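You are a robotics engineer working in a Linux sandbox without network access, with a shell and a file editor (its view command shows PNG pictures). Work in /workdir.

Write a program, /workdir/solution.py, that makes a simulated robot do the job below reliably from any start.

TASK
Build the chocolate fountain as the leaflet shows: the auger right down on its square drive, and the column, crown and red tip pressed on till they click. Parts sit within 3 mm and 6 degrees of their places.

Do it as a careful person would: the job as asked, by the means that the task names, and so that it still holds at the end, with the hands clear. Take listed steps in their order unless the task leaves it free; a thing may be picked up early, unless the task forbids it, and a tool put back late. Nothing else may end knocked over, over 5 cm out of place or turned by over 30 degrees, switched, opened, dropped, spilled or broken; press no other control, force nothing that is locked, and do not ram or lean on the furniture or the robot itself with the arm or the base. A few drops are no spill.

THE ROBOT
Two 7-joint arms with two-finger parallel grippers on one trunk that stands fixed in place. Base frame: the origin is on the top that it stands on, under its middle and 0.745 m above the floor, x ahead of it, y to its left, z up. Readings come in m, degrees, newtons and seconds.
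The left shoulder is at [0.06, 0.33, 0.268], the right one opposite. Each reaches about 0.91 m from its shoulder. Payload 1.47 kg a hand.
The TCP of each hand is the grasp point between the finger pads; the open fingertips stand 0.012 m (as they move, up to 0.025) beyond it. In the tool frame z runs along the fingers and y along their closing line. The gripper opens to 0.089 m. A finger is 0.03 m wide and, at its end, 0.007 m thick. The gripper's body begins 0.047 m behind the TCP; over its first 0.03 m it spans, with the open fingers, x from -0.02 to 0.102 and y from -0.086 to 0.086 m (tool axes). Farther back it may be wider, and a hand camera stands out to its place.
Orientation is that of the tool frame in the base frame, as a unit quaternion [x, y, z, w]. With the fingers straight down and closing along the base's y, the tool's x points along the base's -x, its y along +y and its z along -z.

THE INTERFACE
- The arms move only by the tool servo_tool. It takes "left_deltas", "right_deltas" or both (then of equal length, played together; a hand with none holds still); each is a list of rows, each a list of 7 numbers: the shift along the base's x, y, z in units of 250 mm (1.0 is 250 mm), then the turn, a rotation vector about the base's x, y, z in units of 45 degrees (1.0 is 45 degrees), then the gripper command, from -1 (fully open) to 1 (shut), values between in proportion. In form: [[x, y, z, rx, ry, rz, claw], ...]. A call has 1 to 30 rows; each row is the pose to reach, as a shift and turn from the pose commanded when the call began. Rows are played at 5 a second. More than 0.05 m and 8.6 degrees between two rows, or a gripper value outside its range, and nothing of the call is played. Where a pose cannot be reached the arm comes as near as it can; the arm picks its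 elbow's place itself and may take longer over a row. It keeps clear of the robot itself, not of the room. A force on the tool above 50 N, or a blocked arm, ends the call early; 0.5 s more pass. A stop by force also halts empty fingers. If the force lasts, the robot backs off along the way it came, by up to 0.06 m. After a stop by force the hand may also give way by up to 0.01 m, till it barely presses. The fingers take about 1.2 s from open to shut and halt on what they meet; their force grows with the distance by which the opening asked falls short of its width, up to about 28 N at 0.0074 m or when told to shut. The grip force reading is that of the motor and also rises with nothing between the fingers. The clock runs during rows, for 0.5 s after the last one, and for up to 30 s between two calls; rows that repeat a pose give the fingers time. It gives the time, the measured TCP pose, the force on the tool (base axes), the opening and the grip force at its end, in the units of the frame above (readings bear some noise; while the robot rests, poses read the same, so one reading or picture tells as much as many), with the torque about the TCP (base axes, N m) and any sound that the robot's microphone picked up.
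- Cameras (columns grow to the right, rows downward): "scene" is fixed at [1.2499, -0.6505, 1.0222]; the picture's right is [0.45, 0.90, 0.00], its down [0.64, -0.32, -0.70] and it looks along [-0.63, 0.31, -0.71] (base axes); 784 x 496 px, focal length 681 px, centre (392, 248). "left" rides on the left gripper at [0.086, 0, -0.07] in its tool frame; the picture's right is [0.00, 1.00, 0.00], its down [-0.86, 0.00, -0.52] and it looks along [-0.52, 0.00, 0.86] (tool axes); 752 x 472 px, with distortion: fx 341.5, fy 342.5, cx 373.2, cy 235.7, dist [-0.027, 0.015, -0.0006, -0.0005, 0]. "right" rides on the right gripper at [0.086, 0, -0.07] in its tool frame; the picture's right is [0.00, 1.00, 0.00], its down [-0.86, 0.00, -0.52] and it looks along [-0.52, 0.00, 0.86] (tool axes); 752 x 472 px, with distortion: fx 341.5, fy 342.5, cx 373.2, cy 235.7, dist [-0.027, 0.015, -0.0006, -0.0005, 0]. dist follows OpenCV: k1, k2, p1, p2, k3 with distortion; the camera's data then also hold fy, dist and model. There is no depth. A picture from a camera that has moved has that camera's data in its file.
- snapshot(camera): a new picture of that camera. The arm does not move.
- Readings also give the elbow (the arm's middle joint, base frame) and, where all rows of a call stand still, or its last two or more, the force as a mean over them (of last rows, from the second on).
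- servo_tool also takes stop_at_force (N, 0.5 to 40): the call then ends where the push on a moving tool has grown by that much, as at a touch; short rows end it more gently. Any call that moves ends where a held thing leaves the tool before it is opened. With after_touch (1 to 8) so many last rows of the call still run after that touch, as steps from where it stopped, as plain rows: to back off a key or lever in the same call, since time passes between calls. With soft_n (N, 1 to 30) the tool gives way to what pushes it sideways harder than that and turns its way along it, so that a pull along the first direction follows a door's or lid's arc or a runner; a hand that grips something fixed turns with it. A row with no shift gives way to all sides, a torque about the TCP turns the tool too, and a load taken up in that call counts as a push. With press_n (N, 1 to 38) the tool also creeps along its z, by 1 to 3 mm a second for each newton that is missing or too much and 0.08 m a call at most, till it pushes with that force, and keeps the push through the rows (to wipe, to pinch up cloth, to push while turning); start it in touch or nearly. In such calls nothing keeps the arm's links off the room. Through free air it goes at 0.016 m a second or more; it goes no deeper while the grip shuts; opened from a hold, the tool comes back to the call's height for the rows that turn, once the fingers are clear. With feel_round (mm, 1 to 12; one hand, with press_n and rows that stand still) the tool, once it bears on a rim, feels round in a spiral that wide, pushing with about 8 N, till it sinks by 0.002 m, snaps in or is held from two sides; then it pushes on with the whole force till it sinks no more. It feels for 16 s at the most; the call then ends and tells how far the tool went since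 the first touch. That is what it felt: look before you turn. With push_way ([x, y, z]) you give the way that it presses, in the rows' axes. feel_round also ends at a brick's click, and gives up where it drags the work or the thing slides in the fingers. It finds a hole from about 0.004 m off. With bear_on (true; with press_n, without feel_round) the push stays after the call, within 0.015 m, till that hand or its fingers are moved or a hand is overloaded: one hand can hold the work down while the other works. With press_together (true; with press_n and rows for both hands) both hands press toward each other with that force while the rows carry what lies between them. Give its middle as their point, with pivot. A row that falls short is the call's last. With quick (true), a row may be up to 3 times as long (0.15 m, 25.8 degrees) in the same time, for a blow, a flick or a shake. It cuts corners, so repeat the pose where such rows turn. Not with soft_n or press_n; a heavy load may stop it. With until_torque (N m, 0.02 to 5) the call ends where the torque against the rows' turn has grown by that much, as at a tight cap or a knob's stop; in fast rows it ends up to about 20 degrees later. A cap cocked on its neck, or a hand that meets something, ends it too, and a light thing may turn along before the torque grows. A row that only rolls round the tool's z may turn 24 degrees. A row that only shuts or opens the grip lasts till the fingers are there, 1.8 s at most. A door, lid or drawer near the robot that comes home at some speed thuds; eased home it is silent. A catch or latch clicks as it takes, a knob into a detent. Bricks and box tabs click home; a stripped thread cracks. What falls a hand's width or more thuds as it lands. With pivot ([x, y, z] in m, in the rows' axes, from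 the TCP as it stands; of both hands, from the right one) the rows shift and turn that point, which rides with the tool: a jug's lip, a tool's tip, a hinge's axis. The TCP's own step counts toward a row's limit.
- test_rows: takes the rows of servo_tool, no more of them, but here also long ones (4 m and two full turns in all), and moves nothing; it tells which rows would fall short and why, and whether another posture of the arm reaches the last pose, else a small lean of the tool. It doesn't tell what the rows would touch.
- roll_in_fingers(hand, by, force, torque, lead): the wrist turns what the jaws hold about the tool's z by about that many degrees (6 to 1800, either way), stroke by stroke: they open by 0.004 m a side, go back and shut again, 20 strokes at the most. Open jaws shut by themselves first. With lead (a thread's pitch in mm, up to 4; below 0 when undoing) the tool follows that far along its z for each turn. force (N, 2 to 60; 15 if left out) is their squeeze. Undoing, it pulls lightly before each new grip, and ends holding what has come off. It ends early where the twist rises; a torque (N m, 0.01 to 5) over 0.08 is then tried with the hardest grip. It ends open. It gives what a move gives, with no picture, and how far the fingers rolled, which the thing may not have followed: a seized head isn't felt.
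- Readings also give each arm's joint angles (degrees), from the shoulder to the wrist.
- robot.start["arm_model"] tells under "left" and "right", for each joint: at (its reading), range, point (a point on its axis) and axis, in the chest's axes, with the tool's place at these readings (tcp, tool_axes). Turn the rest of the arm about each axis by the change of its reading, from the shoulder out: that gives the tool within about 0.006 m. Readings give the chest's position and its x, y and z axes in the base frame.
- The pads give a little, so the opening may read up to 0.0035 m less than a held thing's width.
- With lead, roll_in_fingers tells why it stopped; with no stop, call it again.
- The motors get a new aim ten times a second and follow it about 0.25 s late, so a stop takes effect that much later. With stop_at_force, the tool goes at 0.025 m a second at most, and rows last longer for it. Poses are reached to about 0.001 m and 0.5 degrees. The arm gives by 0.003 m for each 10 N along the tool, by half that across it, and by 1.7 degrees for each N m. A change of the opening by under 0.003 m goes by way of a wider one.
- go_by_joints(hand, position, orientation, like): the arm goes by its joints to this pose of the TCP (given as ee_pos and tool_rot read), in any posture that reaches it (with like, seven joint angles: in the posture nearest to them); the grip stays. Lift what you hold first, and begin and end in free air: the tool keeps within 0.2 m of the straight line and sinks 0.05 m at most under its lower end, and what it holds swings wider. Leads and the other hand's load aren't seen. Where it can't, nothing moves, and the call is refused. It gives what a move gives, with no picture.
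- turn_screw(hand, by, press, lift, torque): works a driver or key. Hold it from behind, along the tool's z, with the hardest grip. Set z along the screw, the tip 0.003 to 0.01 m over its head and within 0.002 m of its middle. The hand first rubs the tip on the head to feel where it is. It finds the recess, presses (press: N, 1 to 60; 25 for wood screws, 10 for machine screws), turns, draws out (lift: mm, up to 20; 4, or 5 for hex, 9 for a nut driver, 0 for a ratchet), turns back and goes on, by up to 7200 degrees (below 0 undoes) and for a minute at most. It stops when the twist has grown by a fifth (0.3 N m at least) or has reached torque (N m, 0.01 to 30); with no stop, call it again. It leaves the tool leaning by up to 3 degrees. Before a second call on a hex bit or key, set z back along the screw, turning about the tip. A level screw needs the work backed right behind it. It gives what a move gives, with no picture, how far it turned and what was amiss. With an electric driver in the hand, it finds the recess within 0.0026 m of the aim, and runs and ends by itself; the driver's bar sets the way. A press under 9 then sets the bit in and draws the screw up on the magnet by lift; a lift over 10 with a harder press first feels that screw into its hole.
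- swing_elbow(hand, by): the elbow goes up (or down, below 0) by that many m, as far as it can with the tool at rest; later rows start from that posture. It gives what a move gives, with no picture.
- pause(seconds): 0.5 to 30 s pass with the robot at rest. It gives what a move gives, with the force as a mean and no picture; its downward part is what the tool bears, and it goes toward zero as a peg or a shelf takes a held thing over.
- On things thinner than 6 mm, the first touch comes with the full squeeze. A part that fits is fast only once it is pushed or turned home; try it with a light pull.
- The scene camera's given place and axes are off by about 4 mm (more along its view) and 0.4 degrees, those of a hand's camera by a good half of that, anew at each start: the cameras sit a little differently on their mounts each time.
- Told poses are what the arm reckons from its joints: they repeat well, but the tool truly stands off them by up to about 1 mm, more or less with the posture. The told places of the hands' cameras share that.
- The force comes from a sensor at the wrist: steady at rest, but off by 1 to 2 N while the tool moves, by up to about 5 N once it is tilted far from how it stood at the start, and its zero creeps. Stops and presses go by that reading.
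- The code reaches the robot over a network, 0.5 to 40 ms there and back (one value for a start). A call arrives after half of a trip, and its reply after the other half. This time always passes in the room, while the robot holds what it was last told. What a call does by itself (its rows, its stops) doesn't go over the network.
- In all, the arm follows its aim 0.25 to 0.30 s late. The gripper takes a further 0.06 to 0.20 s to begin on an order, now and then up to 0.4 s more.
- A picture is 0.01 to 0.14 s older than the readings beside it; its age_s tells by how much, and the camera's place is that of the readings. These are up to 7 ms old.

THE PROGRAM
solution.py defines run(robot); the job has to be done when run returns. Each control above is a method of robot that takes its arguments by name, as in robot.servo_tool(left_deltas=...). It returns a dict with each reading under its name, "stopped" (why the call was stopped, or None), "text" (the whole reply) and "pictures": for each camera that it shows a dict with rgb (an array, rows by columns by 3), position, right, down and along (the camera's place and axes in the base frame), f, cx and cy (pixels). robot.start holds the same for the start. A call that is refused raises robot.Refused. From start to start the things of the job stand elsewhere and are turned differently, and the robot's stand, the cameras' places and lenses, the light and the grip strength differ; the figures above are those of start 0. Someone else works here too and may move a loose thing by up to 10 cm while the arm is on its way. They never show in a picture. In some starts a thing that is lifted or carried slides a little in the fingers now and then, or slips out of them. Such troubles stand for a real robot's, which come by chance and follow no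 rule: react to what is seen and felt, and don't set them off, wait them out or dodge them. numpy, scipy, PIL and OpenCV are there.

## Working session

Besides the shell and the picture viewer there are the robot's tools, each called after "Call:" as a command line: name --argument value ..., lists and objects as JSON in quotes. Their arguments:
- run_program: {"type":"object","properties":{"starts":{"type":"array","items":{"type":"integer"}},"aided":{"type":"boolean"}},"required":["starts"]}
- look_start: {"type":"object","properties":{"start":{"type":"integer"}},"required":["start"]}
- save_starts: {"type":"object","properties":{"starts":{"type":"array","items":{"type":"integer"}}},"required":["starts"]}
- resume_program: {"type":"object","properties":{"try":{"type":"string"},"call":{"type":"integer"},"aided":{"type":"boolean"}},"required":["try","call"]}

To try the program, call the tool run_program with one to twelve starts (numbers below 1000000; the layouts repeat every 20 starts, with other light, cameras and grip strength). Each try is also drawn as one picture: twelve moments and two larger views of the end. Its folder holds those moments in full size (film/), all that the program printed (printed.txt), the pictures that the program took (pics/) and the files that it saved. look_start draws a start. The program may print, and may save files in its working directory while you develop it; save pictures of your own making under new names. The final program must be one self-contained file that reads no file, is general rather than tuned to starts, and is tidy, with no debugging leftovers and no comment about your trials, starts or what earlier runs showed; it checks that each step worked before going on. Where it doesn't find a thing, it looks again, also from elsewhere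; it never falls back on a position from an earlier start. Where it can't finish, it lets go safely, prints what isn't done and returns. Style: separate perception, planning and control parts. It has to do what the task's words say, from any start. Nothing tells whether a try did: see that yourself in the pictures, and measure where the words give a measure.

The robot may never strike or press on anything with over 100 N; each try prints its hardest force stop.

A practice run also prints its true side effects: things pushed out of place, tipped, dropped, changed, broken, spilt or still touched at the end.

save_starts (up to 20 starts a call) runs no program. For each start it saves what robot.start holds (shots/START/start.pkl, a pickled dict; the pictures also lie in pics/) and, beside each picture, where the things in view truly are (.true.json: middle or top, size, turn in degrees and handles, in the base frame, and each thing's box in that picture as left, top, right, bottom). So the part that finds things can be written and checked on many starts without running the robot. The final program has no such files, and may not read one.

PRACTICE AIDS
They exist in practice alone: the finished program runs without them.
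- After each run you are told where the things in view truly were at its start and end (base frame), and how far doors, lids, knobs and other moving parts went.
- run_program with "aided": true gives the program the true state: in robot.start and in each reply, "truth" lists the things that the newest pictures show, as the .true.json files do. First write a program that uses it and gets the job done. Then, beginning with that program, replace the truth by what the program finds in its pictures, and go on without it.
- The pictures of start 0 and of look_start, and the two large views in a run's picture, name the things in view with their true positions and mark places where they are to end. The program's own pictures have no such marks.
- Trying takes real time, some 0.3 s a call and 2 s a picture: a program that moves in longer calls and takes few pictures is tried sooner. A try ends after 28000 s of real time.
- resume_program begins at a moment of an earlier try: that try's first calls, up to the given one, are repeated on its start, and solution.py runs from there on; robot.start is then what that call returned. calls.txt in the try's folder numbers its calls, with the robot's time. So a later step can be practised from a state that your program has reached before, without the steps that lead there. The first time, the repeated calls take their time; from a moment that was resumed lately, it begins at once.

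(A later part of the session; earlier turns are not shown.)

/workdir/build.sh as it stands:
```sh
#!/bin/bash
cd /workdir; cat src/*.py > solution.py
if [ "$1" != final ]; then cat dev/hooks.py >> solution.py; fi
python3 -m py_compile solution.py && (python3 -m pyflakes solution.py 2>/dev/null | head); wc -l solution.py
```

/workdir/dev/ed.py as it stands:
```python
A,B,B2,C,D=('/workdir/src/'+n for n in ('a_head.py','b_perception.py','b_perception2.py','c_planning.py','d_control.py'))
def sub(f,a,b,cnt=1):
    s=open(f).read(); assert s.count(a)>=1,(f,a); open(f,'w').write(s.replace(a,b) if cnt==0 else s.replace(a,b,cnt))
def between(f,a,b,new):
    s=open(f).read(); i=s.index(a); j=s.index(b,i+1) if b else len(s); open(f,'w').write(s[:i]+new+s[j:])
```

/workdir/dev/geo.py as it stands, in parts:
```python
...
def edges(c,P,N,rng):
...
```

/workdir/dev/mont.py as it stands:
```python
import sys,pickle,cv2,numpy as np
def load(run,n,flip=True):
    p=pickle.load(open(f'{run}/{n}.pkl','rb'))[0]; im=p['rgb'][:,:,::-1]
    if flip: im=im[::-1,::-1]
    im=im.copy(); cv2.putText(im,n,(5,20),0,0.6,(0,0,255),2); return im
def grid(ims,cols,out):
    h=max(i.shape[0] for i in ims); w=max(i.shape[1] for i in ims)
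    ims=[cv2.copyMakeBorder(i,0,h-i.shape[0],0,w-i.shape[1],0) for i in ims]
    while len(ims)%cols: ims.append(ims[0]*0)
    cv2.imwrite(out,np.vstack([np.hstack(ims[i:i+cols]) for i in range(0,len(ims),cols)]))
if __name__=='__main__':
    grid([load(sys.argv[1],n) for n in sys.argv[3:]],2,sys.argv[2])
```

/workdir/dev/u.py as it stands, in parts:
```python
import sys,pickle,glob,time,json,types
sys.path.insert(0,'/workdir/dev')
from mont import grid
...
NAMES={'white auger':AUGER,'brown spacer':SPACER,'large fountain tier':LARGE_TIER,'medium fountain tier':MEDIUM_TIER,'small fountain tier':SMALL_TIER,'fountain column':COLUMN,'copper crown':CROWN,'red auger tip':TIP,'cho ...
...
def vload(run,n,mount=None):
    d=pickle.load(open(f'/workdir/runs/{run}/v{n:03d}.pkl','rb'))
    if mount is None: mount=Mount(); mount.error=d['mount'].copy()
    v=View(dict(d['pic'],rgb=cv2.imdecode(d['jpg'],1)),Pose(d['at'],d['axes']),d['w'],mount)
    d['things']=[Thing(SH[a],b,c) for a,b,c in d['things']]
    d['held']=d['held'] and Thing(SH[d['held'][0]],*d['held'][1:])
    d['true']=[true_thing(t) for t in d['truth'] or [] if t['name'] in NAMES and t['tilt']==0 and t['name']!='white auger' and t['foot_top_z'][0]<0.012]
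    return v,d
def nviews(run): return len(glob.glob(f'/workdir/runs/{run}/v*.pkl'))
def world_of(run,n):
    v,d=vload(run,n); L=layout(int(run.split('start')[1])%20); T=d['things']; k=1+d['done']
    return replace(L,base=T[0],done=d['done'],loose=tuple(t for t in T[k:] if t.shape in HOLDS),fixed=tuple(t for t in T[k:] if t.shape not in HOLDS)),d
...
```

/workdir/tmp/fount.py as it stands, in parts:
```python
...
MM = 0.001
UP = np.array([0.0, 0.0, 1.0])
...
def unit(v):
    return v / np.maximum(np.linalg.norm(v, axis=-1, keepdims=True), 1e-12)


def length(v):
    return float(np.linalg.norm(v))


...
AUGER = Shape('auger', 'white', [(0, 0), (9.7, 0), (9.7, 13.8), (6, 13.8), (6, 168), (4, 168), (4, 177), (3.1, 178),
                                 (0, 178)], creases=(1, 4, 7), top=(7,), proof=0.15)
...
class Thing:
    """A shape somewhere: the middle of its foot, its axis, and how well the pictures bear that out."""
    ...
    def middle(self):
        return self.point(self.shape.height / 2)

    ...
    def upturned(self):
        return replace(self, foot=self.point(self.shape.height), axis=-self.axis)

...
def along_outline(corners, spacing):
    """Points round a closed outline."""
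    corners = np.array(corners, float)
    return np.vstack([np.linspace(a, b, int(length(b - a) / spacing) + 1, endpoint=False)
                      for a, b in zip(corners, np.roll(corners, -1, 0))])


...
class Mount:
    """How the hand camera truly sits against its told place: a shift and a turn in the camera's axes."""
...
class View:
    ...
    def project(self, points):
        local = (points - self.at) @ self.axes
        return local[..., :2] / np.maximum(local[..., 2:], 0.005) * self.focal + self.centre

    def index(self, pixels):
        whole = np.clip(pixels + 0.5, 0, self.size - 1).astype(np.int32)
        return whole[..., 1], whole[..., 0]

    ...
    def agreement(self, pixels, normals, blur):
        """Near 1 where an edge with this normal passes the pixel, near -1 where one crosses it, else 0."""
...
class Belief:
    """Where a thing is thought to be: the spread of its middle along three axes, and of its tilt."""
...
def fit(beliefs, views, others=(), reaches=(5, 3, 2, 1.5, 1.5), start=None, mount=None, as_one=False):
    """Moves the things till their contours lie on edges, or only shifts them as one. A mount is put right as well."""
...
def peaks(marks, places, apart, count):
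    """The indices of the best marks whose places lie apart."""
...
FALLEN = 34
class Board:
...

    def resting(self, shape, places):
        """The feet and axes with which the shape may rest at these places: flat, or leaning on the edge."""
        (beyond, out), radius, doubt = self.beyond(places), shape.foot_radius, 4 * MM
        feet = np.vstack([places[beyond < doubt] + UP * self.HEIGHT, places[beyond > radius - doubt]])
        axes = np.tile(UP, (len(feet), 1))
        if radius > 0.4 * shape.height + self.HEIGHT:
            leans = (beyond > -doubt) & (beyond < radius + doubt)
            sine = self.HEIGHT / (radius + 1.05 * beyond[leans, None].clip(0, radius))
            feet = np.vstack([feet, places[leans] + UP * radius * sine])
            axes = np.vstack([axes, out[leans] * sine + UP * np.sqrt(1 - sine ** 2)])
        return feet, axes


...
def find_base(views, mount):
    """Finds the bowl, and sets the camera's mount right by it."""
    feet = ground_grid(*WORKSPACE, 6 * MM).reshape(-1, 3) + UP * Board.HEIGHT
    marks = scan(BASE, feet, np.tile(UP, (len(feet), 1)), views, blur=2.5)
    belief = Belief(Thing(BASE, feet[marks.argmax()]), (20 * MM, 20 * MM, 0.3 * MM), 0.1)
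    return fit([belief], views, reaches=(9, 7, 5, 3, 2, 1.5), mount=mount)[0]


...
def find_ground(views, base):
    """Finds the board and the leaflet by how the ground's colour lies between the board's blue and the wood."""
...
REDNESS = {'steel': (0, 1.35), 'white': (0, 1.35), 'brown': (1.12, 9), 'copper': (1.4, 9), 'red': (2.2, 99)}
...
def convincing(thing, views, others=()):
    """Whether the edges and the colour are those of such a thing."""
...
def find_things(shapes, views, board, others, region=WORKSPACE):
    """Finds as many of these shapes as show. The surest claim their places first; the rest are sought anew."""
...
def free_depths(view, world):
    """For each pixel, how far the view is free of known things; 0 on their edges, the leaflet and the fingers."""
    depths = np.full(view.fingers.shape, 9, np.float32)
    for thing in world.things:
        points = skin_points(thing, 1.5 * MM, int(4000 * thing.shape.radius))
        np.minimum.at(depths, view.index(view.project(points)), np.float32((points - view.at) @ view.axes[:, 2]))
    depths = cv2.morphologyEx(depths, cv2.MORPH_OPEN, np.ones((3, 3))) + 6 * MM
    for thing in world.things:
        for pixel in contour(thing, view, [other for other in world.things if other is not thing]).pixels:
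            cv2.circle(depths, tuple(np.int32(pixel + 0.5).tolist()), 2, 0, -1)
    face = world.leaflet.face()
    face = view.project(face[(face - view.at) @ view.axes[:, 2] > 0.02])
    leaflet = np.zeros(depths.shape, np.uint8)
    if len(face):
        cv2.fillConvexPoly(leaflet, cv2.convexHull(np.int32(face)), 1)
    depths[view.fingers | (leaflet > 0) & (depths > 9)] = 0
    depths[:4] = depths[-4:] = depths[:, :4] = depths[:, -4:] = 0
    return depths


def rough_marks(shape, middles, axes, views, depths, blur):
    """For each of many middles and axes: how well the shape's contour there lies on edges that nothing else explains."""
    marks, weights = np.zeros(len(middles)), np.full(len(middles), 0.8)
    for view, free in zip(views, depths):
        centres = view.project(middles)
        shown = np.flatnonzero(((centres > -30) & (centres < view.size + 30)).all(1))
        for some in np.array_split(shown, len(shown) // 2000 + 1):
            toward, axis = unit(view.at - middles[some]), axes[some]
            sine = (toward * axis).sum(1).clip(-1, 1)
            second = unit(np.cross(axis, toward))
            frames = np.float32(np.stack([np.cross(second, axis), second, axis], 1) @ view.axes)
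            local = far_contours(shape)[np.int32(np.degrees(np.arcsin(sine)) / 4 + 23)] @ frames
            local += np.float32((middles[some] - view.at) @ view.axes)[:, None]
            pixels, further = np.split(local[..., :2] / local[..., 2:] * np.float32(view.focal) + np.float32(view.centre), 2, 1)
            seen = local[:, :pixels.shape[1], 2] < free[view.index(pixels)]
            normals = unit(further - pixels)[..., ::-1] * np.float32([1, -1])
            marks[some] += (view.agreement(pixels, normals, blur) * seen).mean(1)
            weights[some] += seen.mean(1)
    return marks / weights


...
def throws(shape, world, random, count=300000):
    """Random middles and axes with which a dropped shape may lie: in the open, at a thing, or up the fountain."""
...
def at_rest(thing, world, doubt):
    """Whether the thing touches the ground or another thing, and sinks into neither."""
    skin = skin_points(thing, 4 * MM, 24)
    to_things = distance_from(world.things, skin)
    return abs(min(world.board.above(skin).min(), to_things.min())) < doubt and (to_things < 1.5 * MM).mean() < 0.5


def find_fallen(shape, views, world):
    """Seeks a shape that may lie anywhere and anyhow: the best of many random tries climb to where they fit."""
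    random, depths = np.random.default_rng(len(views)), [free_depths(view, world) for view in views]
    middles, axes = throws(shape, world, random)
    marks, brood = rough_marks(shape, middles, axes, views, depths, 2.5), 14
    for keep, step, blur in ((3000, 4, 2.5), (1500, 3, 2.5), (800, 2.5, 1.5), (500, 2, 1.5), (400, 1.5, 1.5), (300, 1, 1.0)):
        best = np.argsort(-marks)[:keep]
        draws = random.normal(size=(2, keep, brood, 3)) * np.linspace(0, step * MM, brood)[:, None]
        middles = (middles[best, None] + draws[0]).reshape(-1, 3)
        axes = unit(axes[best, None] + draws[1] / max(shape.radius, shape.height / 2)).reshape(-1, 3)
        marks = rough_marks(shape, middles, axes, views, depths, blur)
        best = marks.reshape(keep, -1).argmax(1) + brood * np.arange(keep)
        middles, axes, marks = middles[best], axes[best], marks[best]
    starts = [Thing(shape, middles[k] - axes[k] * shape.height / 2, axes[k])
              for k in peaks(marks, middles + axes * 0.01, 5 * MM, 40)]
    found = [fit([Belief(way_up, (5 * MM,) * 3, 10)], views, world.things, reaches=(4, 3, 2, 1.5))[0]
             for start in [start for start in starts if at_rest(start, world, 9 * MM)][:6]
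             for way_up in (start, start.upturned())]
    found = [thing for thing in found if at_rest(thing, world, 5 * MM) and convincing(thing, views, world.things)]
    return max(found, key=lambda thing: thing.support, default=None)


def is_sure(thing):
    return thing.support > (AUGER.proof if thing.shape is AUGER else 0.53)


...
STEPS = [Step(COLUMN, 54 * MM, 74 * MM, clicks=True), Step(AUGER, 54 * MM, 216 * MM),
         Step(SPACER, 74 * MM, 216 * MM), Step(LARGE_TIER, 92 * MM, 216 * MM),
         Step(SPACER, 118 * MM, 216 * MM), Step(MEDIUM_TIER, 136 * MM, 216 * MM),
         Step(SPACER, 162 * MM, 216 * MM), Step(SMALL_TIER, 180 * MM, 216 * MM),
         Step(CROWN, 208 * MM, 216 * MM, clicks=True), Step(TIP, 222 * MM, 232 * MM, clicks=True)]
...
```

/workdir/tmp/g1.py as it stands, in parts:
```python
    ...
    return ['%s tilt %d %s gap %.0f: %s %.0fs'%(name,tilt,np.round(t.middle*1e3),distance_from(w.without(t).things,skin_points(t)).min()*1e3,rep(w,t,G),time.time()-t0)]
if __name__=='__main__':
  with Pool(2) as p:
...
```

```bash
cd /workdir && cat src/b_perception.py; ls runs | tail -30
```

```text
# ======================================================================================================
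# Perception
# ======================================================================================================

class Mount:
    """How the hand camera truly sits against its told place: a shift and a turn in the camera's axes."""

    def __init__(self):
        self.error = np.zeros(6)


class View:
    """A picture of the hand camera, rid of distortion, with the tool's pose and opening at the time."""

    def __init__(self, picture, tool, opening, mount):
        self.tool, self.opening, self.mount = tool, opening, mount
        self.focal = np.array([picture['f'], picture.get('fy', picture['f'])])
        self.centre = np.array([picture['cx'], picture['cy']])
        self.told_at = np.array(picture['position'], float)
        self.told_axes = Rotation.from_matrix(np.array([picture[k] for k in ('right', 'down', 'along')]).T).as_matrix()
        self.size = np.array(picture['rgb'].shape[1::-1])
        lens = np.array([[self.focal[0], 0, self.centre[0]], [0, self.focal[1], self.centre[1]], [0, 0, 1]])
        maps = cv2.initUndistortRectifyMap(lens, np.array(picture.get('dist', np.zeros(5)), float), None, lens,
                                           tuple(map(int, self.size)), cv2.CV_32FC1)
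        self.rgb = cv2.remap(np.float32(picture['rgb']), *maps, cv2.INTER_CUBIC, borderMode=cv2.BORDER_REPLICATE)
        self.rgb = cv2.GaussianBlur(self.rgb.clip(0, 255), (0, 0), 0.6)
        self.tone = 30 * (self.rgb + 4) ** 0.6 / 3.5
        self.grains = {}
        self.place()
        self.fingers = np.zeros(self.rgb.shape[:2], np.uint8)
        for corners in finger_links(opening):
            hull = cv2.convexHull(np.int32(self.project(tool.outward(corners)).clip(-3000, 3000)))
            cv2.fillConvexPoly(self.fingers, hull, 1)
        self.fingers = cv2.dilate(self.fingers, np.ones((7, 7))) > 0

    def place(self):
        """Sets the camera's place and axes from what is known of its mount."""
        self.at = self.told_at + self.told_axes @ self.mount.error[:3]
        self.axes = self.told_axes @ turn(self.mount.error[3:])

    def project(self, points):
        local = (points - self.at) @ self.axes
        return local[..., :2] / np.maximum(local[..., 2:], 0.005) * self.focal + self.centre

    def index(self, pixels):
        whole = np.clip(pixels + 0.5, 0, self.size - 1).astype(np.int32)
        return whole[..., 1], whole[..., 0]

    def shows(self, points, pixels):
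        """Which points lie within the picture and not behind a finger."""
        within = ((pixels > 4) & (pixels < self.size - 5)).all(-1)
        between = np.abs((points - self.tool.at) @ self.tool.axes[:, 1]) < self.opening / 2 + 1.5 * MM
        return within & (between | ~self.fingers[self.index(pixels)])

    def agreement(self, pixels, normals, blur):
        """Near 1 where an edge with this normal passes the pixel, near -1 where one crosses it, else 0."""
        if blur not in self.grains:
            dx, dy = (cv2.Scharr(self.tone, cv2.CV_32F, *order) / 32 for order in ((1, 0), (0, 1)))
            xx, yy, xy = (cv2.GaussianBlur((a * b).sum(2), (0, 0), blur) for a, b in ((dx, dx), (dy, dy), (dx, dy)))
            self.grains[blur] = np.dstack([xx - yy, 2 * xy]) / (xx + yy + 6.0 ** 2)[..., None]
        grain = self.grains[blur][self.index(pixels)]
        x, y = normals[..., 0], normals[..., 1]
        return grain[..., 0] * (x * x - y * y) + grain[..., 1] * 2 * x * y

    def nearest_edges(self, pixels, normals, reach):
        """Along each normal: how far off the most likely edge lies (pixels), and its strength."""
        steps = np.arange(-reach - 1, reach + 1.01, 0.5)
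        tangents = normals[:, ::-1] * [1, -1]
        line = pixels[:, None] + normals[:, None] * steps[:, None]
        colours = sum(cv2.remap(self.rgb, np.float32(line + side * tangents[:, None]), None, cv2.INTER_CUBIC,
                                borderMode=cv2.BORDER_REPLICATE) for side in (-1.2, 0, 1.2)) / 3
        gain = 5 * (colours.mean((1, 2))[:, None] + 4) ** -0.4
        slope, steps = gain * np.linalg.norm(colours[:, 2:] - colours[:, :-2], axis=2), steps[2:-2]
        before, here, after = slope[:, :-2], slope[:, 1:-1], slope[:, 2:]
        merit = (here >= before) * (here >= after) * np.sqrt(here) * np.exp(-0.5 * (steps / (0.7 * reach)) ** 2)
        best = np.arange(len(pixels)), merit.argmax(1)
        fine = (before[best] - after[best]) / (before[best] - 2 * here[best] + after[best] - 1e-6)
        return steps[best[1]] + 0.25 * fine.clip(-1, 1), here[best] * (merit[best] > 0)


def hidden_by(thing, points, eye):
    """Which points the thing hides from the eye."""
    start, ray = points - thing.foot, unit(eye - points)
    z0, dz = start @ thing.axis, ray @ thing.axis
    start, ray = start - z0[:, None] * thing.axis, ray - dz[:, None] * thing.axis
    rr, rs, ss, z0, dz = (v[:, None] for v in ((ray * ray).sum(1), (ray * start).sum(1), (start * start).sum(1), z0, dz))
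    corner, side, (nr, nz) = thing.shape.section, thing.shape.sides, thing.shape.normals.T
    gap = nr * corner[:, 0] + nz * (corner[:, 1] - z0)
    a, b, c = nr ** 2 * rr - (nz * dz) ** 2, nr ** 2 * rs + gap * nz * dz, nr ** 2 * ss - gap ** 2
    root = np.sqrt(np.maximum(b * b - a * c, 0))
    way = np.stack([-b - root, -b + root]) / np.where(np.abs(a) < 1e-14, 1e-14, a)
    r = np.sqrt(np.maximum(rr * way ** 2 + 2 * rs * way + ss, 0)) - corner[:, 0]
    z = z0 + dz * way - corner[:, 1]
    along = (r * side[:, 0] + z * side[:, 1]) / (side ** 2).sum(1)
    hit = (np.abs(r * nr + z * nz) < 1e-6) & (along >= 0) & (along <= 1) & (way > 0.8 * MM)
    return hit.any((0, 2))


class Contour(NamedTuple):
    """Points on a thing's visible creases and outline, their pixels and the normals there, and their weights."""
    points: np.ndarray
    pixels: np.ndarray
    normals: np.ndarray
    weights: np.ndarray


def outline(shape, distance, height, spacing):
    """Points and tangents on the creases and the outline of a shape, for an eye this far along x and this high."""
    points, tangents = [], []
    for k, (r, z) in enumerate(shape.section):
        angle = np.linspace(0, 2 * np.pi, int(np.clip(2 * np.pi * r / spacing, 14, 100)), endpoint=False)
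        facing = np.c_[distance * np.cos(angle) - r, np.full(len(angle), height - z)] @ shape.normals[[k - 1, k]].T
        convex = shape.sides[k] @ shape.normals[k - 1] < 0
        angle = angle[(facing.max(1) > 0) if k in shape.creases else (facing.prod(1) < 0) & convex & (r > 0)]
        points.append(np.c_[r * np.cos(angle), r * np.sin(angle), np.full(len(angle), z)])
        tangents.append(np.c_[-np.sin(angle), np.cos(angle), 0 * angle])
    for (r0, z0), (r1, z1) in zip(shape.section[:-1], shape.section[1:]):
        cosine = (r0 + (r1 - r0) * (height - z0) / (z1 - z0)) / distance if z1 - z0 > 2.9 * MM else 1
        if abs(cosine) < 0.9:
            count = int(np.clip(np.hypot(r1 - r0, z1 - z0) / spacing, 2, 40))
            share = (np.arange(count)[:, None] + 1) / (count + 1)
            for sine in np.sqrt(1 - cosine ** 2) * np.array([-1, 1]):
                low, high = (np.array([(r + 1e-5) * cosine, (r + 1e-5) * sine, z]) for r, z in ((r0, z0), (r1, z1)))
                points.append(low + share * (high - low))
                tangents.append(np.tile(unit(high - low), (count, 1)))
    return np.vstack(points), np.vstack(tangents)


def contour(thing, view, others=()):
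    """The thing's contour in the view. Points that crowd together in the picture share their weight."""
    toward = view.at - thing.foot
    height = toward @ thing.axis
    first = unit(toward - height * thing.axis + 1e-9 * across(thing.axis)[0])
    axes = np.array([first, np.cross(thing.axis, first), thing.axis])
    points, tangents = outline(thing.shape, max(toward @ first, 1e-6), height,
                               4 * length(view.at - thing.middle) / view.focal[0])
    points, tangents = thing.foot + points @ axes, tangents @ axes
    seen = view.shows(points, view.project(points))
    if thing.shape is BASE:
        seen &= points[:, 2] > thing.foot[2] + 52 * MM
    sight = unit(thing.middle - view.at)
    for other in (thing, *others):
        reach = sum(np.hypot(t.shape.radius, t.shape.height / 2) for t in (thing, other))
        if seen.any() and length(np.cross(other.middle - view.at, sight)) < reach:
            seen[seen] = ~hidden_by(other, points[seen], view.at)
    points, pixels = points[seen], view.project(points[seen])
    normals = unit(view.project(points + 1e-4 * tangents[seen]) - pixels)[:, ::-1] * [1, -1]
    return Contour(points, pixels, normals, 1 / np.exp(-cdist(pixels, pixels, 'sqeuclidean') / 7).sum(1))


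def evidence(thing, view, others=()):
    """How much of the thing's contour lies on edges, and how much of it there is, by the points' weights."""
    seen = contour(thing, view, others)
    return seen.weights @ view.agreement(seen.pixels, seen.normals, 0.7), seen.weights.sum()


def support(thing, views, others=()):
    """How well the pictures bear the thing out, from about 0 to 1; too little of it in view counts as 0."""
    on_edges, whole = np.transpose([evidence(thing, view, others) for view in views])
    share = np.minimum(1, 50 / (whole + 1e-6))
    return share @ on_edges / (share @ whole + 5)


CHANCE = 0.25


def closeness(thing, view, others):
    """A sharper measure than support: counts the contour's points that lie right on an edge against the others."""
    _, pixels, normals, weights = contour(thing, view, others)
    if not len(pixels):
        return 0.0
    miss, _ = view.nearest_edges(pixels, normals, 2)
    return weights @ (view.agreement(pixels, normals, 0.7).clip(0) * np.exp(-0.5 * (miss / 0.7) ** 2) - CHANCE)


def edge_terms(thing, view, others, reach):
    """Misses of the thing's contour in one view, their weights, and how they change with thing and camera."""
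    points, pixels, normals, weights = contour(thing, view, others)
    if len(points) < 6:
        return np.zeros(0), np.zeros(0), np.zeros((0, 5)), np.zeros((0, 6))
    miss, strength = view.nearest_edges(pixels, normals, reach)
    local = (points - view.at) @ view.axes
    pull = normals * view.focal / local[:, 2:]
    pull = np.c_[pull, -(pull * local[:, :2]).sum(1) / local[:, 2]]
    world = pull @ view.axes.T
    by_thing = np.c_[world, np.cross(points - thing.middle, world) @ np.transpose(across(thing.axis))]
    by_camera = -np.c_[pull, np.cross(local, pull)]
    weight = strength ** 2 / (strength ** 2 + 6.0 ** 2) * weights * min(1, 50 / weights.sum()) / 0.6 ** 2
    return miss, weight, by_thing, by_camera


@dataclass(frozen=True)
class Belief:
    """Where a thing is thought to be: the spread of its middle along three axes, and of its tilt."""
    thing: Thing
    spread: tuple = (10 * MM, 10 * MM, 1.5 * MM)
    tilt: float = 3.0
    axes: np.ndarray = field(default_factory=lambda: np.eye(3))

    def terms(self, thing):
        stiffness = np.zeros((5, 5))
        stiffness[:3, :3] = self.axes @ np.diag(1 / np.square(self.spread)) @ self.axes.T
        stiffness[3:, 3:] = np.eye(2) / np.radians(self.tilt) ** 2
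        off = np.r_[self.thing.middle - thing.middle, across(thing.axis) @ np.cross(thing.axis, self.thing.axis)]
        return stiffness, stiffness @ off


def fit(beliefs, views, others=(), reaches=(5, 3, 2, 1.5, 1.5), start=None, mount=None, as_one=False):
    """Moves the things till their contours lie on edges, or only shifts them as one. A mount is put right as well."""
    things = list(start or [belief.thing for belief in beliefs])
    count = 5 * len(things)
    free = np.vstack([np.eye(5, 3)] * len(things) + [np.zeros((6, 3))]) if as_one else np.eye(count + 6)
    mount_stiffness = np.diag(1 / np.square([3 * MM] * 3 + [np.radians(0.3)] * 3))
    for reach in reaches:
        blocks = [(i, *edge_terms(thing, view, [*things[:i], *things[i + 1:], *others], reach))
                  for i, thing in enumerate(things) for view in views]
        miss, weight = (np.concatenate([block[k] for block in blocks]) for k in (1, 2))
        slopes = np.vstack([np.c_[np.zeros((len(a), 5 * i)), a, np.zeros((len(a), count - 5 * i - 5)), b * bool(mount)]
                            for i, _, _, a, b in blocks])
        stiffness, pull = np.zeros((count + 6, count + 6)), np.zeros(count + 6)
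        for i, (belief, thing) in enumerate(zip(beliefs, things)):
            stiffness[5 * i:5 * i + 5, 5 * i:5 * i + 5], pull[5 * i:5 * i + 5] = belief.terms(thing)
        stiffness[count:, count:] = mount_stiffness
        if mount:
            pull[count:] = -mount_stiffness @ mount.error
        step = np.zeros(count + 6)
        for scale in reach * np.array([0.6, 0.4, 0.25, 0.25]):
            weighted = slopes.T * (weight / (1 + ((miss - slopes @ step) / scale) ** 2))
            step = free @ np.linalg.solve(free.T @ (weighted @ slopes + stiffness) @ free, free.T @ (weighted @ miss + pull))
        for i, (thing, change) in enumerate(zip(things, step[:count].reshape(-1, 5))):
            axis = turn(change[3:] @ across(thing.axis)) @ thing.axis
            things[i] = Thing(thing.shape, thing.middle + change[:3] - axis * thing.shape.height / 2, axis)
        if mount:
            mount.error = mount.error + step[count:]
            for view in views:
                view.place()
    return [replace(thing, support=support(thing, views, [*things[:i], *things[i + 1:], *others]))
            for i, thing in enumerate(things)]

010_start39
011_start40
011_start43
011_start47
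011_start48
012_start48
013_start1000
013_start1001
013_start1002
013_start1003
013_start42
013_start45
013_start46
013_start49
013_start51
013_start53
013_start55
013_start57
014_start60
014_start62
014_start63
014_start66
014_start67
014_start68
014_start69
014_start71
014_start73
014_start74
014_start75
014_start77
```

```bash
cd /workdir && ls runs | wc -l && grep -l "left the tool\|not in the fingers" runs/*/log.txt runs/*/printed.txt 2>/dev/null | cut -d/ -f2 | sort -u | tr '\n' ' '; echo; grep -h "left the tool" runs/0{0,1}*/log.txt /dev/null | cut -c1-230; grep "left the tool" runs/*/log.txt | cut -d/ -f2 | tr '\n' ' '; ls runs | tr '\n' ' '
```

```text
52
004_start0 011_start48 013_start1000 013_start1001 013_start1002 013_start1003 013_start46 013_start49 013_start57 
 94.9 #58 travel<survey [ 651.5 -284.3  306.3] [124.   -9.2   0.2] F [ 0.2 -0.9 -0.5] w0.0 q [13, 20, -7, 79, -5, 76, 63]  foot[ 712.6 -376.4  176.4] stopped in row 11 (right hand): the held thing left the tool; the comm HEARD thu
504.6 #246 travel<hover<put_on [ 637.5 -156.   270.1] [-37.1  42.5   1.4] F [ 0.8 -0.8  3. ] w0.0 q [-119, -13, 143, 107, -40, 46, -92]  foot[ 644.3 -160.   226.4] stopped in row 8 (right hand): the held thing left the tool; the c
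648.4 #317 travel<hover<put_on [ 480.4 -168.7  301.3] [109.   37.1   2.6] F [ 0.4 -1.6  0.2] w0.0 q [-122, -2, 124, 108, 36, 87, 65]  foot[ 477.8 -166.5  257.2] stopped in row 12 (right hand): the held thing left the tool; the com
011_start48 013_start49 013_start49 002_start1 003_start0 004_start0 005_start7 006_start7 007_start7 008_start7 009_start1 009_start10 009_start14 009_start2 010_start20 010_start23 010_start24 010_start25 010_start26 010_start28 010_start29 010_start31 010_start32 010_start37 010_start38 010_start39 011_start40 011_start43 011_start47 011_start48 012_start48 013_start1000 013_start1001 013_start1002 013_start1003 013_start42 013_start45 013_start46 013_start49 013_start51 013_start53 013_start55 013_start57 014_start60 014_start62 014_start63 014_start66 014_start67 014_start68 014_start69 014_start71 014_start73 014_start74 014_start75 014_start77 grep: runs/00*/log.txt: No such file or directory
```

```bash
cd /workdir && for r in 011_start48 012_start48 013_start46 013_start49 013_start57; do echo == $r; grep -n "SETBACK\|thud" runs/$r/log.txt | cut -c1-200 | head -8; done; grep -h "inhand" runs/01[0-4]_start??/log.txt | python -c "
import sys,re
n=0
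for l in sys.stdin:
    m=re.search(r'moved \[(.*?)\] ([\d.]+)deg',l); v=[float(x) for x in m.group(1).split()]; n+=1
    if max(map(abs,v))>3.5 or float(m.group(2))>4: print(l.strip()[:150])
print(n)
"; grep -c "" runs/010*/printed.txt | head -3; grep -h "finger\|slip" runs/0{09,10}*/printed.txt | head
```

```text
== 011_start48
94: 86.5 #54 SETBACK the column does not go on
98: 94.9 #58 travel<survey [ 651.5 -284.3  306.3] [124.   -9.2   0.2] F [ 0.2 -0.9 -0.5] w0.0 q [13, 20, -7, 79, -5, 76, 63]  foot[ 712.6 -376.4  176.4] stopped in row 11 (right hand): the held thing 
100: 96.4 #59 SETBACK the column is not in the fingers
138:151.9 #83 SETBACK no column is to be seen within reach
179:212.6 #110 SETBACK no column is to be seen within reach
221:273.5 #138 SETBACK no column is to be seen within reach
263:334.4 #166 SETBACK no column is to be seen within reach
305:398.5 #194 SETBACK no column is to be seen within reach
== 012_start48
== 013_start46
165:188.4 #106 SETBACK the spacer does not go on
296:374.1 #195 SETBACK the medium tier is not in the fingers
531:629.7 #347 SETBACK the red tip does not go on
== 013_start49
32: 44.4 #15 SETBACK the spacer is not where it was
238:313.2 #152 SETBACK the spacer does not go on
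375:506.9 #247 SETBACK the medium tier is not in the fingers
473:648.4 #317 travel<hover<put_on [ 480.4 -168.7  301.3] [109.   37.1   2.6] F [ 0.4 -1.6  0.2] w0.0 q [-122, -2, 124, 108, 36, 87, 65]  foot[ 477.8 -166.5  257.2] stopped in row 12 (right hand): the
475:650.2 #318 SETBACK the small tier is not in the fingers
== 013_start57
215:269.5 #140 SETBACK the spacer does not go on
338:456.1 #229 SETBACK something stands where the spacer was to be set down
347:463.8 #235 SETBACK the spacer is not in the fingers
115
runs/010_start20/printed.txt:0
runs/010_start23/printed.txt:0
runs/010_start24/printed.txt:0grep: runs/012_start48/log.txt: No such file or directory
```

```bash
cd /workdir && cat > tmp/e3.py <<'E'
import sys; sys.path.insert(0,'/workdir/dev')
from ed import *
between(B2,"    face = world.leaflet.face()\n    face = view","    depths[:4] =",'''    leaflet, edges = np.zeros((2, *depths.shape), np.uint8)
    face, rim = (np.int32(view.project(points[(points - view.at) @ view.axes[:, 2] > 0.02]))
                 for points in (world.leaflet.face(), world.board.rim()))
    if len(face):
        cv2.fillConvexPoly(leaflet, cv2.convexHull(face), 1)
    edges[view.index(rim)] = 1
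    background = (cv2.dilate(leaflet, np.ones((11, 11))) | cv2.dilate(edges, np.ones((5, 5)))) > 0
    depths[view.fingers | background & (depths > 9)] = 0
''')
sub(B2,"0 on their edges, the leaflet and the fingers.","0 on their edges, the board's, the leaflet and the fingers.")
sub(B2,'''    def resting(self, shape''','''    def rim(self):
        """Points along its upper and its lower edge."""
        points = self.centre + along_outline(self.half * [(1, 1), (1, -1), (-1, -1), (-1, 1)], MM) @ self.axes
        return np.vstack([points, points + self.HEIGHT * UP])

    def resting(self, shape''')
sub(B2,'''def rough_marks(''','''def colour_map(shape, view):
    """For each pixel, how much round about it has the shape's colour, from 0 to 1."""
    (low, high), (red, green, blue) = REDNESS[shape.colour], np.moveaxis(view.rgb, 2, 0) + 1
    fits = (low * green < red) & (red < high * green)
    if shape.colour == 'brown':
        fits &= green < 0.6 * np.median(green[~view.fingers])
    if shape.colour == 'white':
        fits &= (red > np.median(red[~view.fingers])) & (blue < 1.2 * red)
    return (2.5 * cv2.GaussianBlur(np.float32(fits), (0, 0), 2)).clip(0, 1)


def rough_marks(''')
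sub(B2,"def rough_marks(shape, middles, axes, views, depths, blur):","def rough_marks(shape, middles, axes, views, maps, blur):")
sub(B2,"    for view, free in zip(views, depths):","    for view, (free, coloured) in zip(views, maps):")
sub(B2,"            marks[some] += (view.agreement(pixels, normals, blur) * seen).mean(1)\n            weights[some] += seen.mean(1)\n    return marks / weights\n","            marks[some] += ((view.agreement(pixels, normals, blur) + 0.4 * (coloured[view.index(pixels)] - 1)) * seen).mean(1)\n            weights[some] += seen.mean(1)\n    return marks / weights\n")
between(B2,'def find_fallen(','def is_sure','''def likely_lies(shape, views, world):
    """How the shape may lie, anywhere and anyhow: the best of many random tries climb to where they fit."""
    random, brood = np.random.default_rng(len(views)), 14
    maps = [(free_depths(view, world), colour_map(shape, view)) for view in views]
    middles, axes = throws(shape, world, random)
    marks = rough_marks(shape, middles, axes, views, maps, 2.5)
    for keep, step, blur in ((3000, 4, 2.5), (1500, 3, 2.5), (800, 2.5, 1.5), (500, 2, 1.5), (400, 1.5, 1.5), (300, 1, 1.0)):
        best = peaks_by_place(marks, middles, keep)
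        draws = random.normal(size=(2, len(best), brood, 3)) * np.linspace(0, step * MM, brood)[:, None]
        middles = (middles[best, None] + draws[0]).reshape(-1, 3)
        axes = unit(axes[best, None] + draws[1] / max(shape.radius, shape.height / 2)).reshape(-1, 3)
        marks = rough_marks(shape, middles, axes, views, maps, blur)
        best = marks.reshape(-1, brood).argmax(1) + brood * np.arange(len(best))
        middles, axes, marks = middles[best], axes[best], marks[best]
    starts = [Thing(shape, middles[k] - axes[k] * shape.height / 2, axes[k])
              for k in peaks(marks, middles + axes * 0.01, 5 * MM, 40)]
    found = [fit([Belief(way_up, (5 * MM,) * 3, 10)], views, world.things, reaches=(4, 3, 2, 1.5))[0]
             for start in [start for start in starts if at_rest(start, world, 9 * MM)][:6]
             for way_up in (start, start.upturned())]
    return [(thing, rough_marks(shape, thing.middle[None], thing.axis[None], views, maps, 1.0)[0]) for thing in found]


def peaks_by_place(marks, places, count):
    """The indices of the best marks, of which no more than a fifth lie in the same 4 cm square."""
    order = np.argsort(-marks)[:20 * count]
    squares = np.int32(places[order, :2] // 0.04) @ [1000, 1]
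    grouped = np.argsort(squares, kind='stable')
    rank = np.arange(len(order)) - np.searchsorted(squares[grouped], squares[grouped])
    return order[np.sort(grouped[rank < count // 5])[:count]]


def find_fallen(shape, views, world):
    found = [thing for thing, mark in likely_lies(shape, views, world)
             if at_rest(thing, world, 5 * MM) and convincing(thing, views, world.things)]
    return max(found, key=lambda thing: thing.support, default=None)


''')
E
python tmp/e3.py && cat > dev/drops.py <<'E'
import sys; sys.path.insert(0,'/workdir/dev')
from u import *
from multiprocessing import Pool
def load(run,first=None,count=10):
    n=nviews(run); first=first or n-9; VD=[vload(run,k) for k in range(first,first+count)]; T={}
    for v,d in VD:
        for t in d['truth']:
            if t['name'] in NAMES: T[(t['name'],round(t['centre'][0],2),round(t['centre'][1],2),round(t['centre'][2],2))]=t
    w,d=world_of(run,first); m=Mount(); V0=[vload(run,k,m)[0] for k in range(1,6)]; b=find_base(V0,m); board,leaf=find_ground(V0,b)
    return [v for v,d in VD],replace(w,board=board,leaflet=leaf,loose=()),list(T.values())
def one(a):
    run,nv=a; out=[]
    V,w,T=load(run); V=V[:nv]
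    want=[s.shape for s in STEPS[w.done:] if s.shape is not AUGER]
    up=[t for t in find_things(want,V,w.board,w.things) if is_sure(t)]; out.append('%s done %d views %d'%(run,w.done,nv))
    def err(t):
        x=min([x for x in T if NAMES[x['name']] is t.shape] or [dict(centre=[9,9,9],tilt=-1)],key=lambda x:length(t.middle-x['centre'])); return '@%s t%.0f s%.2f e%.1f tt%d'%(np.int32(t.middle*1e3).tolist(),t.tilt,t.support,length(t.middle-x['centre'])*1e3,x['tilt'])
    for t in up: want.remove(t.shape)
    out.append('  up '+', '.join(t.shape.name+err(t).split(' s')[-1] for t in up))
    if w.done<2: want.append(AUGER)
    for s in sorted(want, key=lambda shape: -shape.radius * shape.height):
        t0=time.time(); W=replace(w,loose=tuple(up)); F=[f for f in likely_lies(s,V,W) if at_rest(f[0],W,5*MM)]; F.sort(key=lambda t:-t[0].support)
        out.append('  FALLEN %s %.0fs %s'%(s.name,time.time()-t0,[(np.int32(np.array(x['centre'])*1e3).tolist(),x['tilt']) for x in T if NAMES[x['name']] is s and all(length(u.middle-x['centre'])>0.006 for u in up) and x['centre'][2]<0.09]))
        shown=[]
        for t,mk in F:
            if len(shown)<2 and all(length(t.middle-o.middle)>0.004 or t.axis@o.axis<0.9 for o in shown): shown.append(t); out.append('       %s mark %.2f %s'%(err(t),mk,convincing(t,V,W.things)))
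        if F and F[0][1]>0.25 and convincing(F[0][0],V,W.things): up.append(F[0][0])
    return '\n'.join(out)
if __name__=='__main__':
    with Pool(2) as p: print('\n'.join(p.map(one,[(r,int(sys.argv[1])) for r in sys.argv[2:]],1)))
E
OMP_NUM_THREADS=1 python dev/drops.py 5 013_start100{0,1,2,3}
```

```text
multiprocessing.pool.RemoteTraceback: 
"""
Traceback (most recent call last):
  File "/workdir/dev/drops.py", line 13, in one
    V,w,T=load(run); V=V[:nv]
          ~~~~^^^^^
  File "/workdir/dev/drops.py", line 9, in load
    w,d=world_of(run,first); m=Mount(); V0=[vload(run,k,m)[0] for k in range(1,6)]; b=find_base(V0,m); board,leaf=find_ground(V0,b)
        ~~~~~~~~^^^^^^^^^^^
  File "/workdir/dev/u.py", line 66, in world_of
    return replace(L,base=T[0],done=d['done'],loose=tuple(t for t in T[k:] if t.shape in HOLDS),fixed=tuple(t for t in T[k:] if t.shape not in HOLDS)),d
                          ~^^^
IndexError: list index out of range
"""

The above exception was the direct cause of the following exception:

Traceback (most recent call last):
  File "/workdir/dev/drops.py", line 30, in <module>
    with Pool(2) as p: print('\n'.join(p.map(one,[(r,int(sys.argv[1])) for r in sys.argv[2:]],1)))
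                                       ~~~~~^^^^^^^^^^^^^^^^^^^^^^^^^^^^^^^^^^^^^^^^^^^^^^^^^^^^
IndexError: list index out of range
```

```bash
cd /workdir && for r in 1000 1001 1002 1003; do echo $r $(ls runs/013_start$r/v*.pkl | wc -l); grep -c FORCED runs/013_start$r/log.txt; tail -3 runs/013_start$r/log.txt | cut -c1-150; done; OMP_NUM_THREADS=1 python dev/drops.py 5 013_start100{0,1,3}
```

```text
1000 32
8
228.3 #126 travel [ 363.6 -307.6  289.2] [150.  -15.3  -0.2] F [ 0.  -0.5 -0.2] w88.7 q [32, -47, -15, 147, -24, 70, 57]   
228.3 #127 LOOK 32 
231.1 #128 travel<withdraw [ 330.5 -360.1  380.6] [100.    0.    0.2] F [ 0.1 -0.6 -0.4] w88.7 q [17, -40, -14, 124, -9, 94, 85]   
1001 10
0
    raise Setback(f'the {shape.name} is not in the fingers')
<run_path>.Setback: the column is not in the fingers

1002 44
6
371.0 #184 travel [ 363.1 -307.7  290.6] [150.1 -15.2   0.2] F [ 0.5 -0.6  0.6] w88.5 q [36, -48, -17, 146, -26, 72, 59]   
371.0 #185 LOOK 44 
373.8 #186 travel<withdraw [ 330.  -360.5  379.8] [100.    0.1  -0.2] F [0.5 0.1 0.5] w88.5 q [22, -41, -17, 125, -11, 94, 88]   
1003 44
5
337.6 #179 raise_elbow<travel [ 363.  -307.1  290.2] [150.  -14.9   0.1] F [-0.1  0.2 -0.3] w88.4 q [15, -45, -3, 147, -13, 67, 47]   
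337.6 #180 LOOK 44 
340.4 #181 travel<withdraw [ 330.  -359.6  379.8] [100.    0.2  -0.3] F [ 0.   0.6 -0.2] w88.9 q [0, -39, -4, 125, -2, 93, 76]   multiprocessing.pool.RemoteTraceback: 
"""
Traceback (most recent call last):
  File "/workdir/dev/drops.py", line 13, in one
    V,w,T=load(run); V=V[:nv]
          ~~~~^^^^^
  File "/workdir/dev/drops.py", line 9, in load
    w,d=world_of(run,first); m=Mount(); V0=[vload(run,k,m)[0] for k in range(1,6)]; b=find_base(V0,m); board,leaf=find_ground(V0,b)
        ~~~~~~~~^^^^^^^^^^^
  File "/workdir/dev/u.py", line 66, in world_of
    return replace(L,base=T[0],done=d['done'],loose=tuple(t for t in T[k:] if t.shape in HOLDS),fixed=tuple(t for t in T[k:] if t.shape not in HOLDS)),d
                          ~^^^
IndexError: list index out of range
"""

The above exception was the direct cause of the following exception:

Traceback (most recent call last):
  File "/workdir/dev/drops.py", line 30, in <module>
    with Pool(2) as p: print('\n'.join(p.map(one,[(r,int(sys.argv[1])) for r in sys.argv[2:]],1)))
                                       ~~~~~^^^^^^^^^^^^^^^^^^^^^^^^^^^^^^^^^^^^^^^^^^^^^^^^^^^^
IndexError: list index out of range
```

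```bash
cd /workdir && grep -n "#" runs/013_start1001/log.txt | tail -12 | cut -c1-200; OMP_NUM_THREADS=1 python dev/drops.py 5 013_start100{0,2,3} 2>&1 | tail -80
```

```text
47: 77.8 #27 LOOK 9 sight<take
48: 77.8 #27    locate sight<take column@[ 369.5 -381.4    0.2] t1.1 s0.64 err[ 0.3 -0.1  0.2] tt0 moved [-1.  -0.8  0.2] 1.1deg
49: 79.0 #28 move<take [ 371.7 -378.5  225.3] [-120.3   10.3   -0.1] F [-0.3  0.2 -0.3] w50.1 q    
50: 82.2 #29 feel<take [ 370.9 -378.7  164.4] [-119.8    9.8    0. ] F [-0.5  0.   0. ] w50.1 q    
51: 82.2 #30 LOOK 10 sight<take
52: 82.2 #30    locate sight<take column@[ 371.  -379.2   -0.2] t0.3 s0.64 err[ 0.7  0.5 -0.2] tt0 moved [ 0.4  0.5 -0.2] 0.3deg
53: 83.8 #31 set_opening<take [ 370.9 -378.7  164.4] [-119.8    9.8    0. ] F [-0.3  0.1  0. ] w29.7 q    
54: 85.4 #32 move<come_out<take [ 370.2 -379.1  224.8] [-119.8    9.8    0. ] F [ 0.1 -0.2 -1.1] w29.7 q   foot[ 369.8 -379.8   60.4]  
55: 88.3 #33 travel<hover<put_on [ 591.6 -252.5  272.4] [-120.1    9.8    0.3] F [-0.2  0.2 -0.1] w22.8 q [-19, 21, 39, 86, -19, 84, -38]  foot[ 591.9 -253.7  108. ]  
56: 89.9 #34 set_opening<check_grip<travel [ 591.6 -252.6  272.1] [-120.1    9.8    0.3] F [-0.2  0.2 -0.2] w39.9 q [-19, 21, 39, 86, -19, 84, -38]   
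57: 89.9 #34 SETBACK the column is not in the fingers
58: 89.9 #34 Traceback (most recent call last):
013_start1000 done 0 views 5
  up spacer0.80 e2.2 tt0, spacer0.79 e2.8 tt0, spacer0.72 e1.4 tt180, large tier0.69 e1.5 tt0, small tier0.68 e2.3 tt0, medium tier0.67 e2.5 tt0
  FALLEN column 7s [([667, -766, -730], 90)]
       @[215, 66, 16] t90 s0.44 e1205.6 tt90 mark 0.35 True
       @[215, 66, 15] t90 s0.43 e1205.6 tt90 mark 0.36 True
  FALLEN auger 8s []
       @[480, -38, 22] t95 s0.54 e260.2 tt16 mark 0.33 False
       @[481, -39, 22] t85 s0.51 e259.6 tt16 mark 0.36 True
  FALLEN crown 7s []
       @[568, -287, 102] t1 s0.78 e2.6 tt0 mark 0.69 True
       @[818, -153, 23] t45 s0.40 e293.3 tt0 mark 0.35 False
  FALLEN red tip 6s [([521, -267, 74], 0)]
       @[520, -269, 73] t1 s0.61 e2.5 tt0 mark 0.47 True
       @[521, -270, 68] t172 s0.54 e6.3 tt0 mark 0.41 True
013_start1002 done 3 views 5
  up spacer0.79 e0.9 tt0, crown0.77 e2.1 tt33, small tier0.65 e1.3 tt0
  FALLEN large tier 7s [([523, -118, 25], 175)]
       @[523, -118, 23] t175 s0.80 e2.0 tt175 mark 0.66 True
       @[523, -117, 23] t5 s0.51 e1.8 tt175 mark 0.47 True
  FALLEN medium tier 6s []
       @[622, -197, 108] t7 s0.67 e1.2 tt7 mark 0.58 True
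       @[622, -199, 109] t173 s0.21 e2.6 tt7 mark 0.18 False
  FALLEN spacer 6s [([549, -277, 84], 90)]
       @[550, -277, 84] t90 s0.56 e1.3 tt90 mark 0.48 True
       @[550, -277, 84] t90 s0.55 e1.3 tt90 mark 0.49 True
  FALLEN red tip 6s [([552, -101, 19], 90)]
       @[711, -349, 15] t117 s0.38 e295.6 tt90 mark 0.11 False
       @[713, -351, 15] t90 s0.35 e298.2 tt90 mark 0.12 False
013_start1003 done 5 views 5
  up crown0.85 e1.5 tt0, spacer0.75 e1.0 tt0, medium tier0.69 e1.0 tt0, small tier0.67 e1.2 tt0
  FALLEN red tip 7s [([595, -194, 19], 90)]
       @[649, -327, 19] t60 s0.52 e143.9 tt90 mark 0.17 False
       @[649, -326, 18] t80 s0.46 e143.3 tt90 mark 0.13 False
```

```bash
cd /workdir && cat > tmp/e4.py <<'E'
import sys; sys.path.insert(0,'/workdir/dev')
from ed import *
between(B2,'def find_fallen(','def is_sure','''def find_fallen(shape, views, world):
    """Seeks a shape that has been dropped."""
    found = [(thing.support + mark, thing) for thing, mark in likely_lies(shape, views, world)
             if mark > 0.25 and thing.support + mark > 0.83 and at_rest(thing, world, 5 * MM)
             and convincing(thing, views, world.things)]
    return max(found, key=lambda offer: offer[0], default=(0, None))[1]


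''')
E
python tmp/e4.py && ./build.sh && (OMP_NUM_THREADS=1 nohup python dev/drops.py 10 013_start100{0,2,3} > tmp/drops10.txt 2>&1 &)
```

```text
2094 solution.py
```

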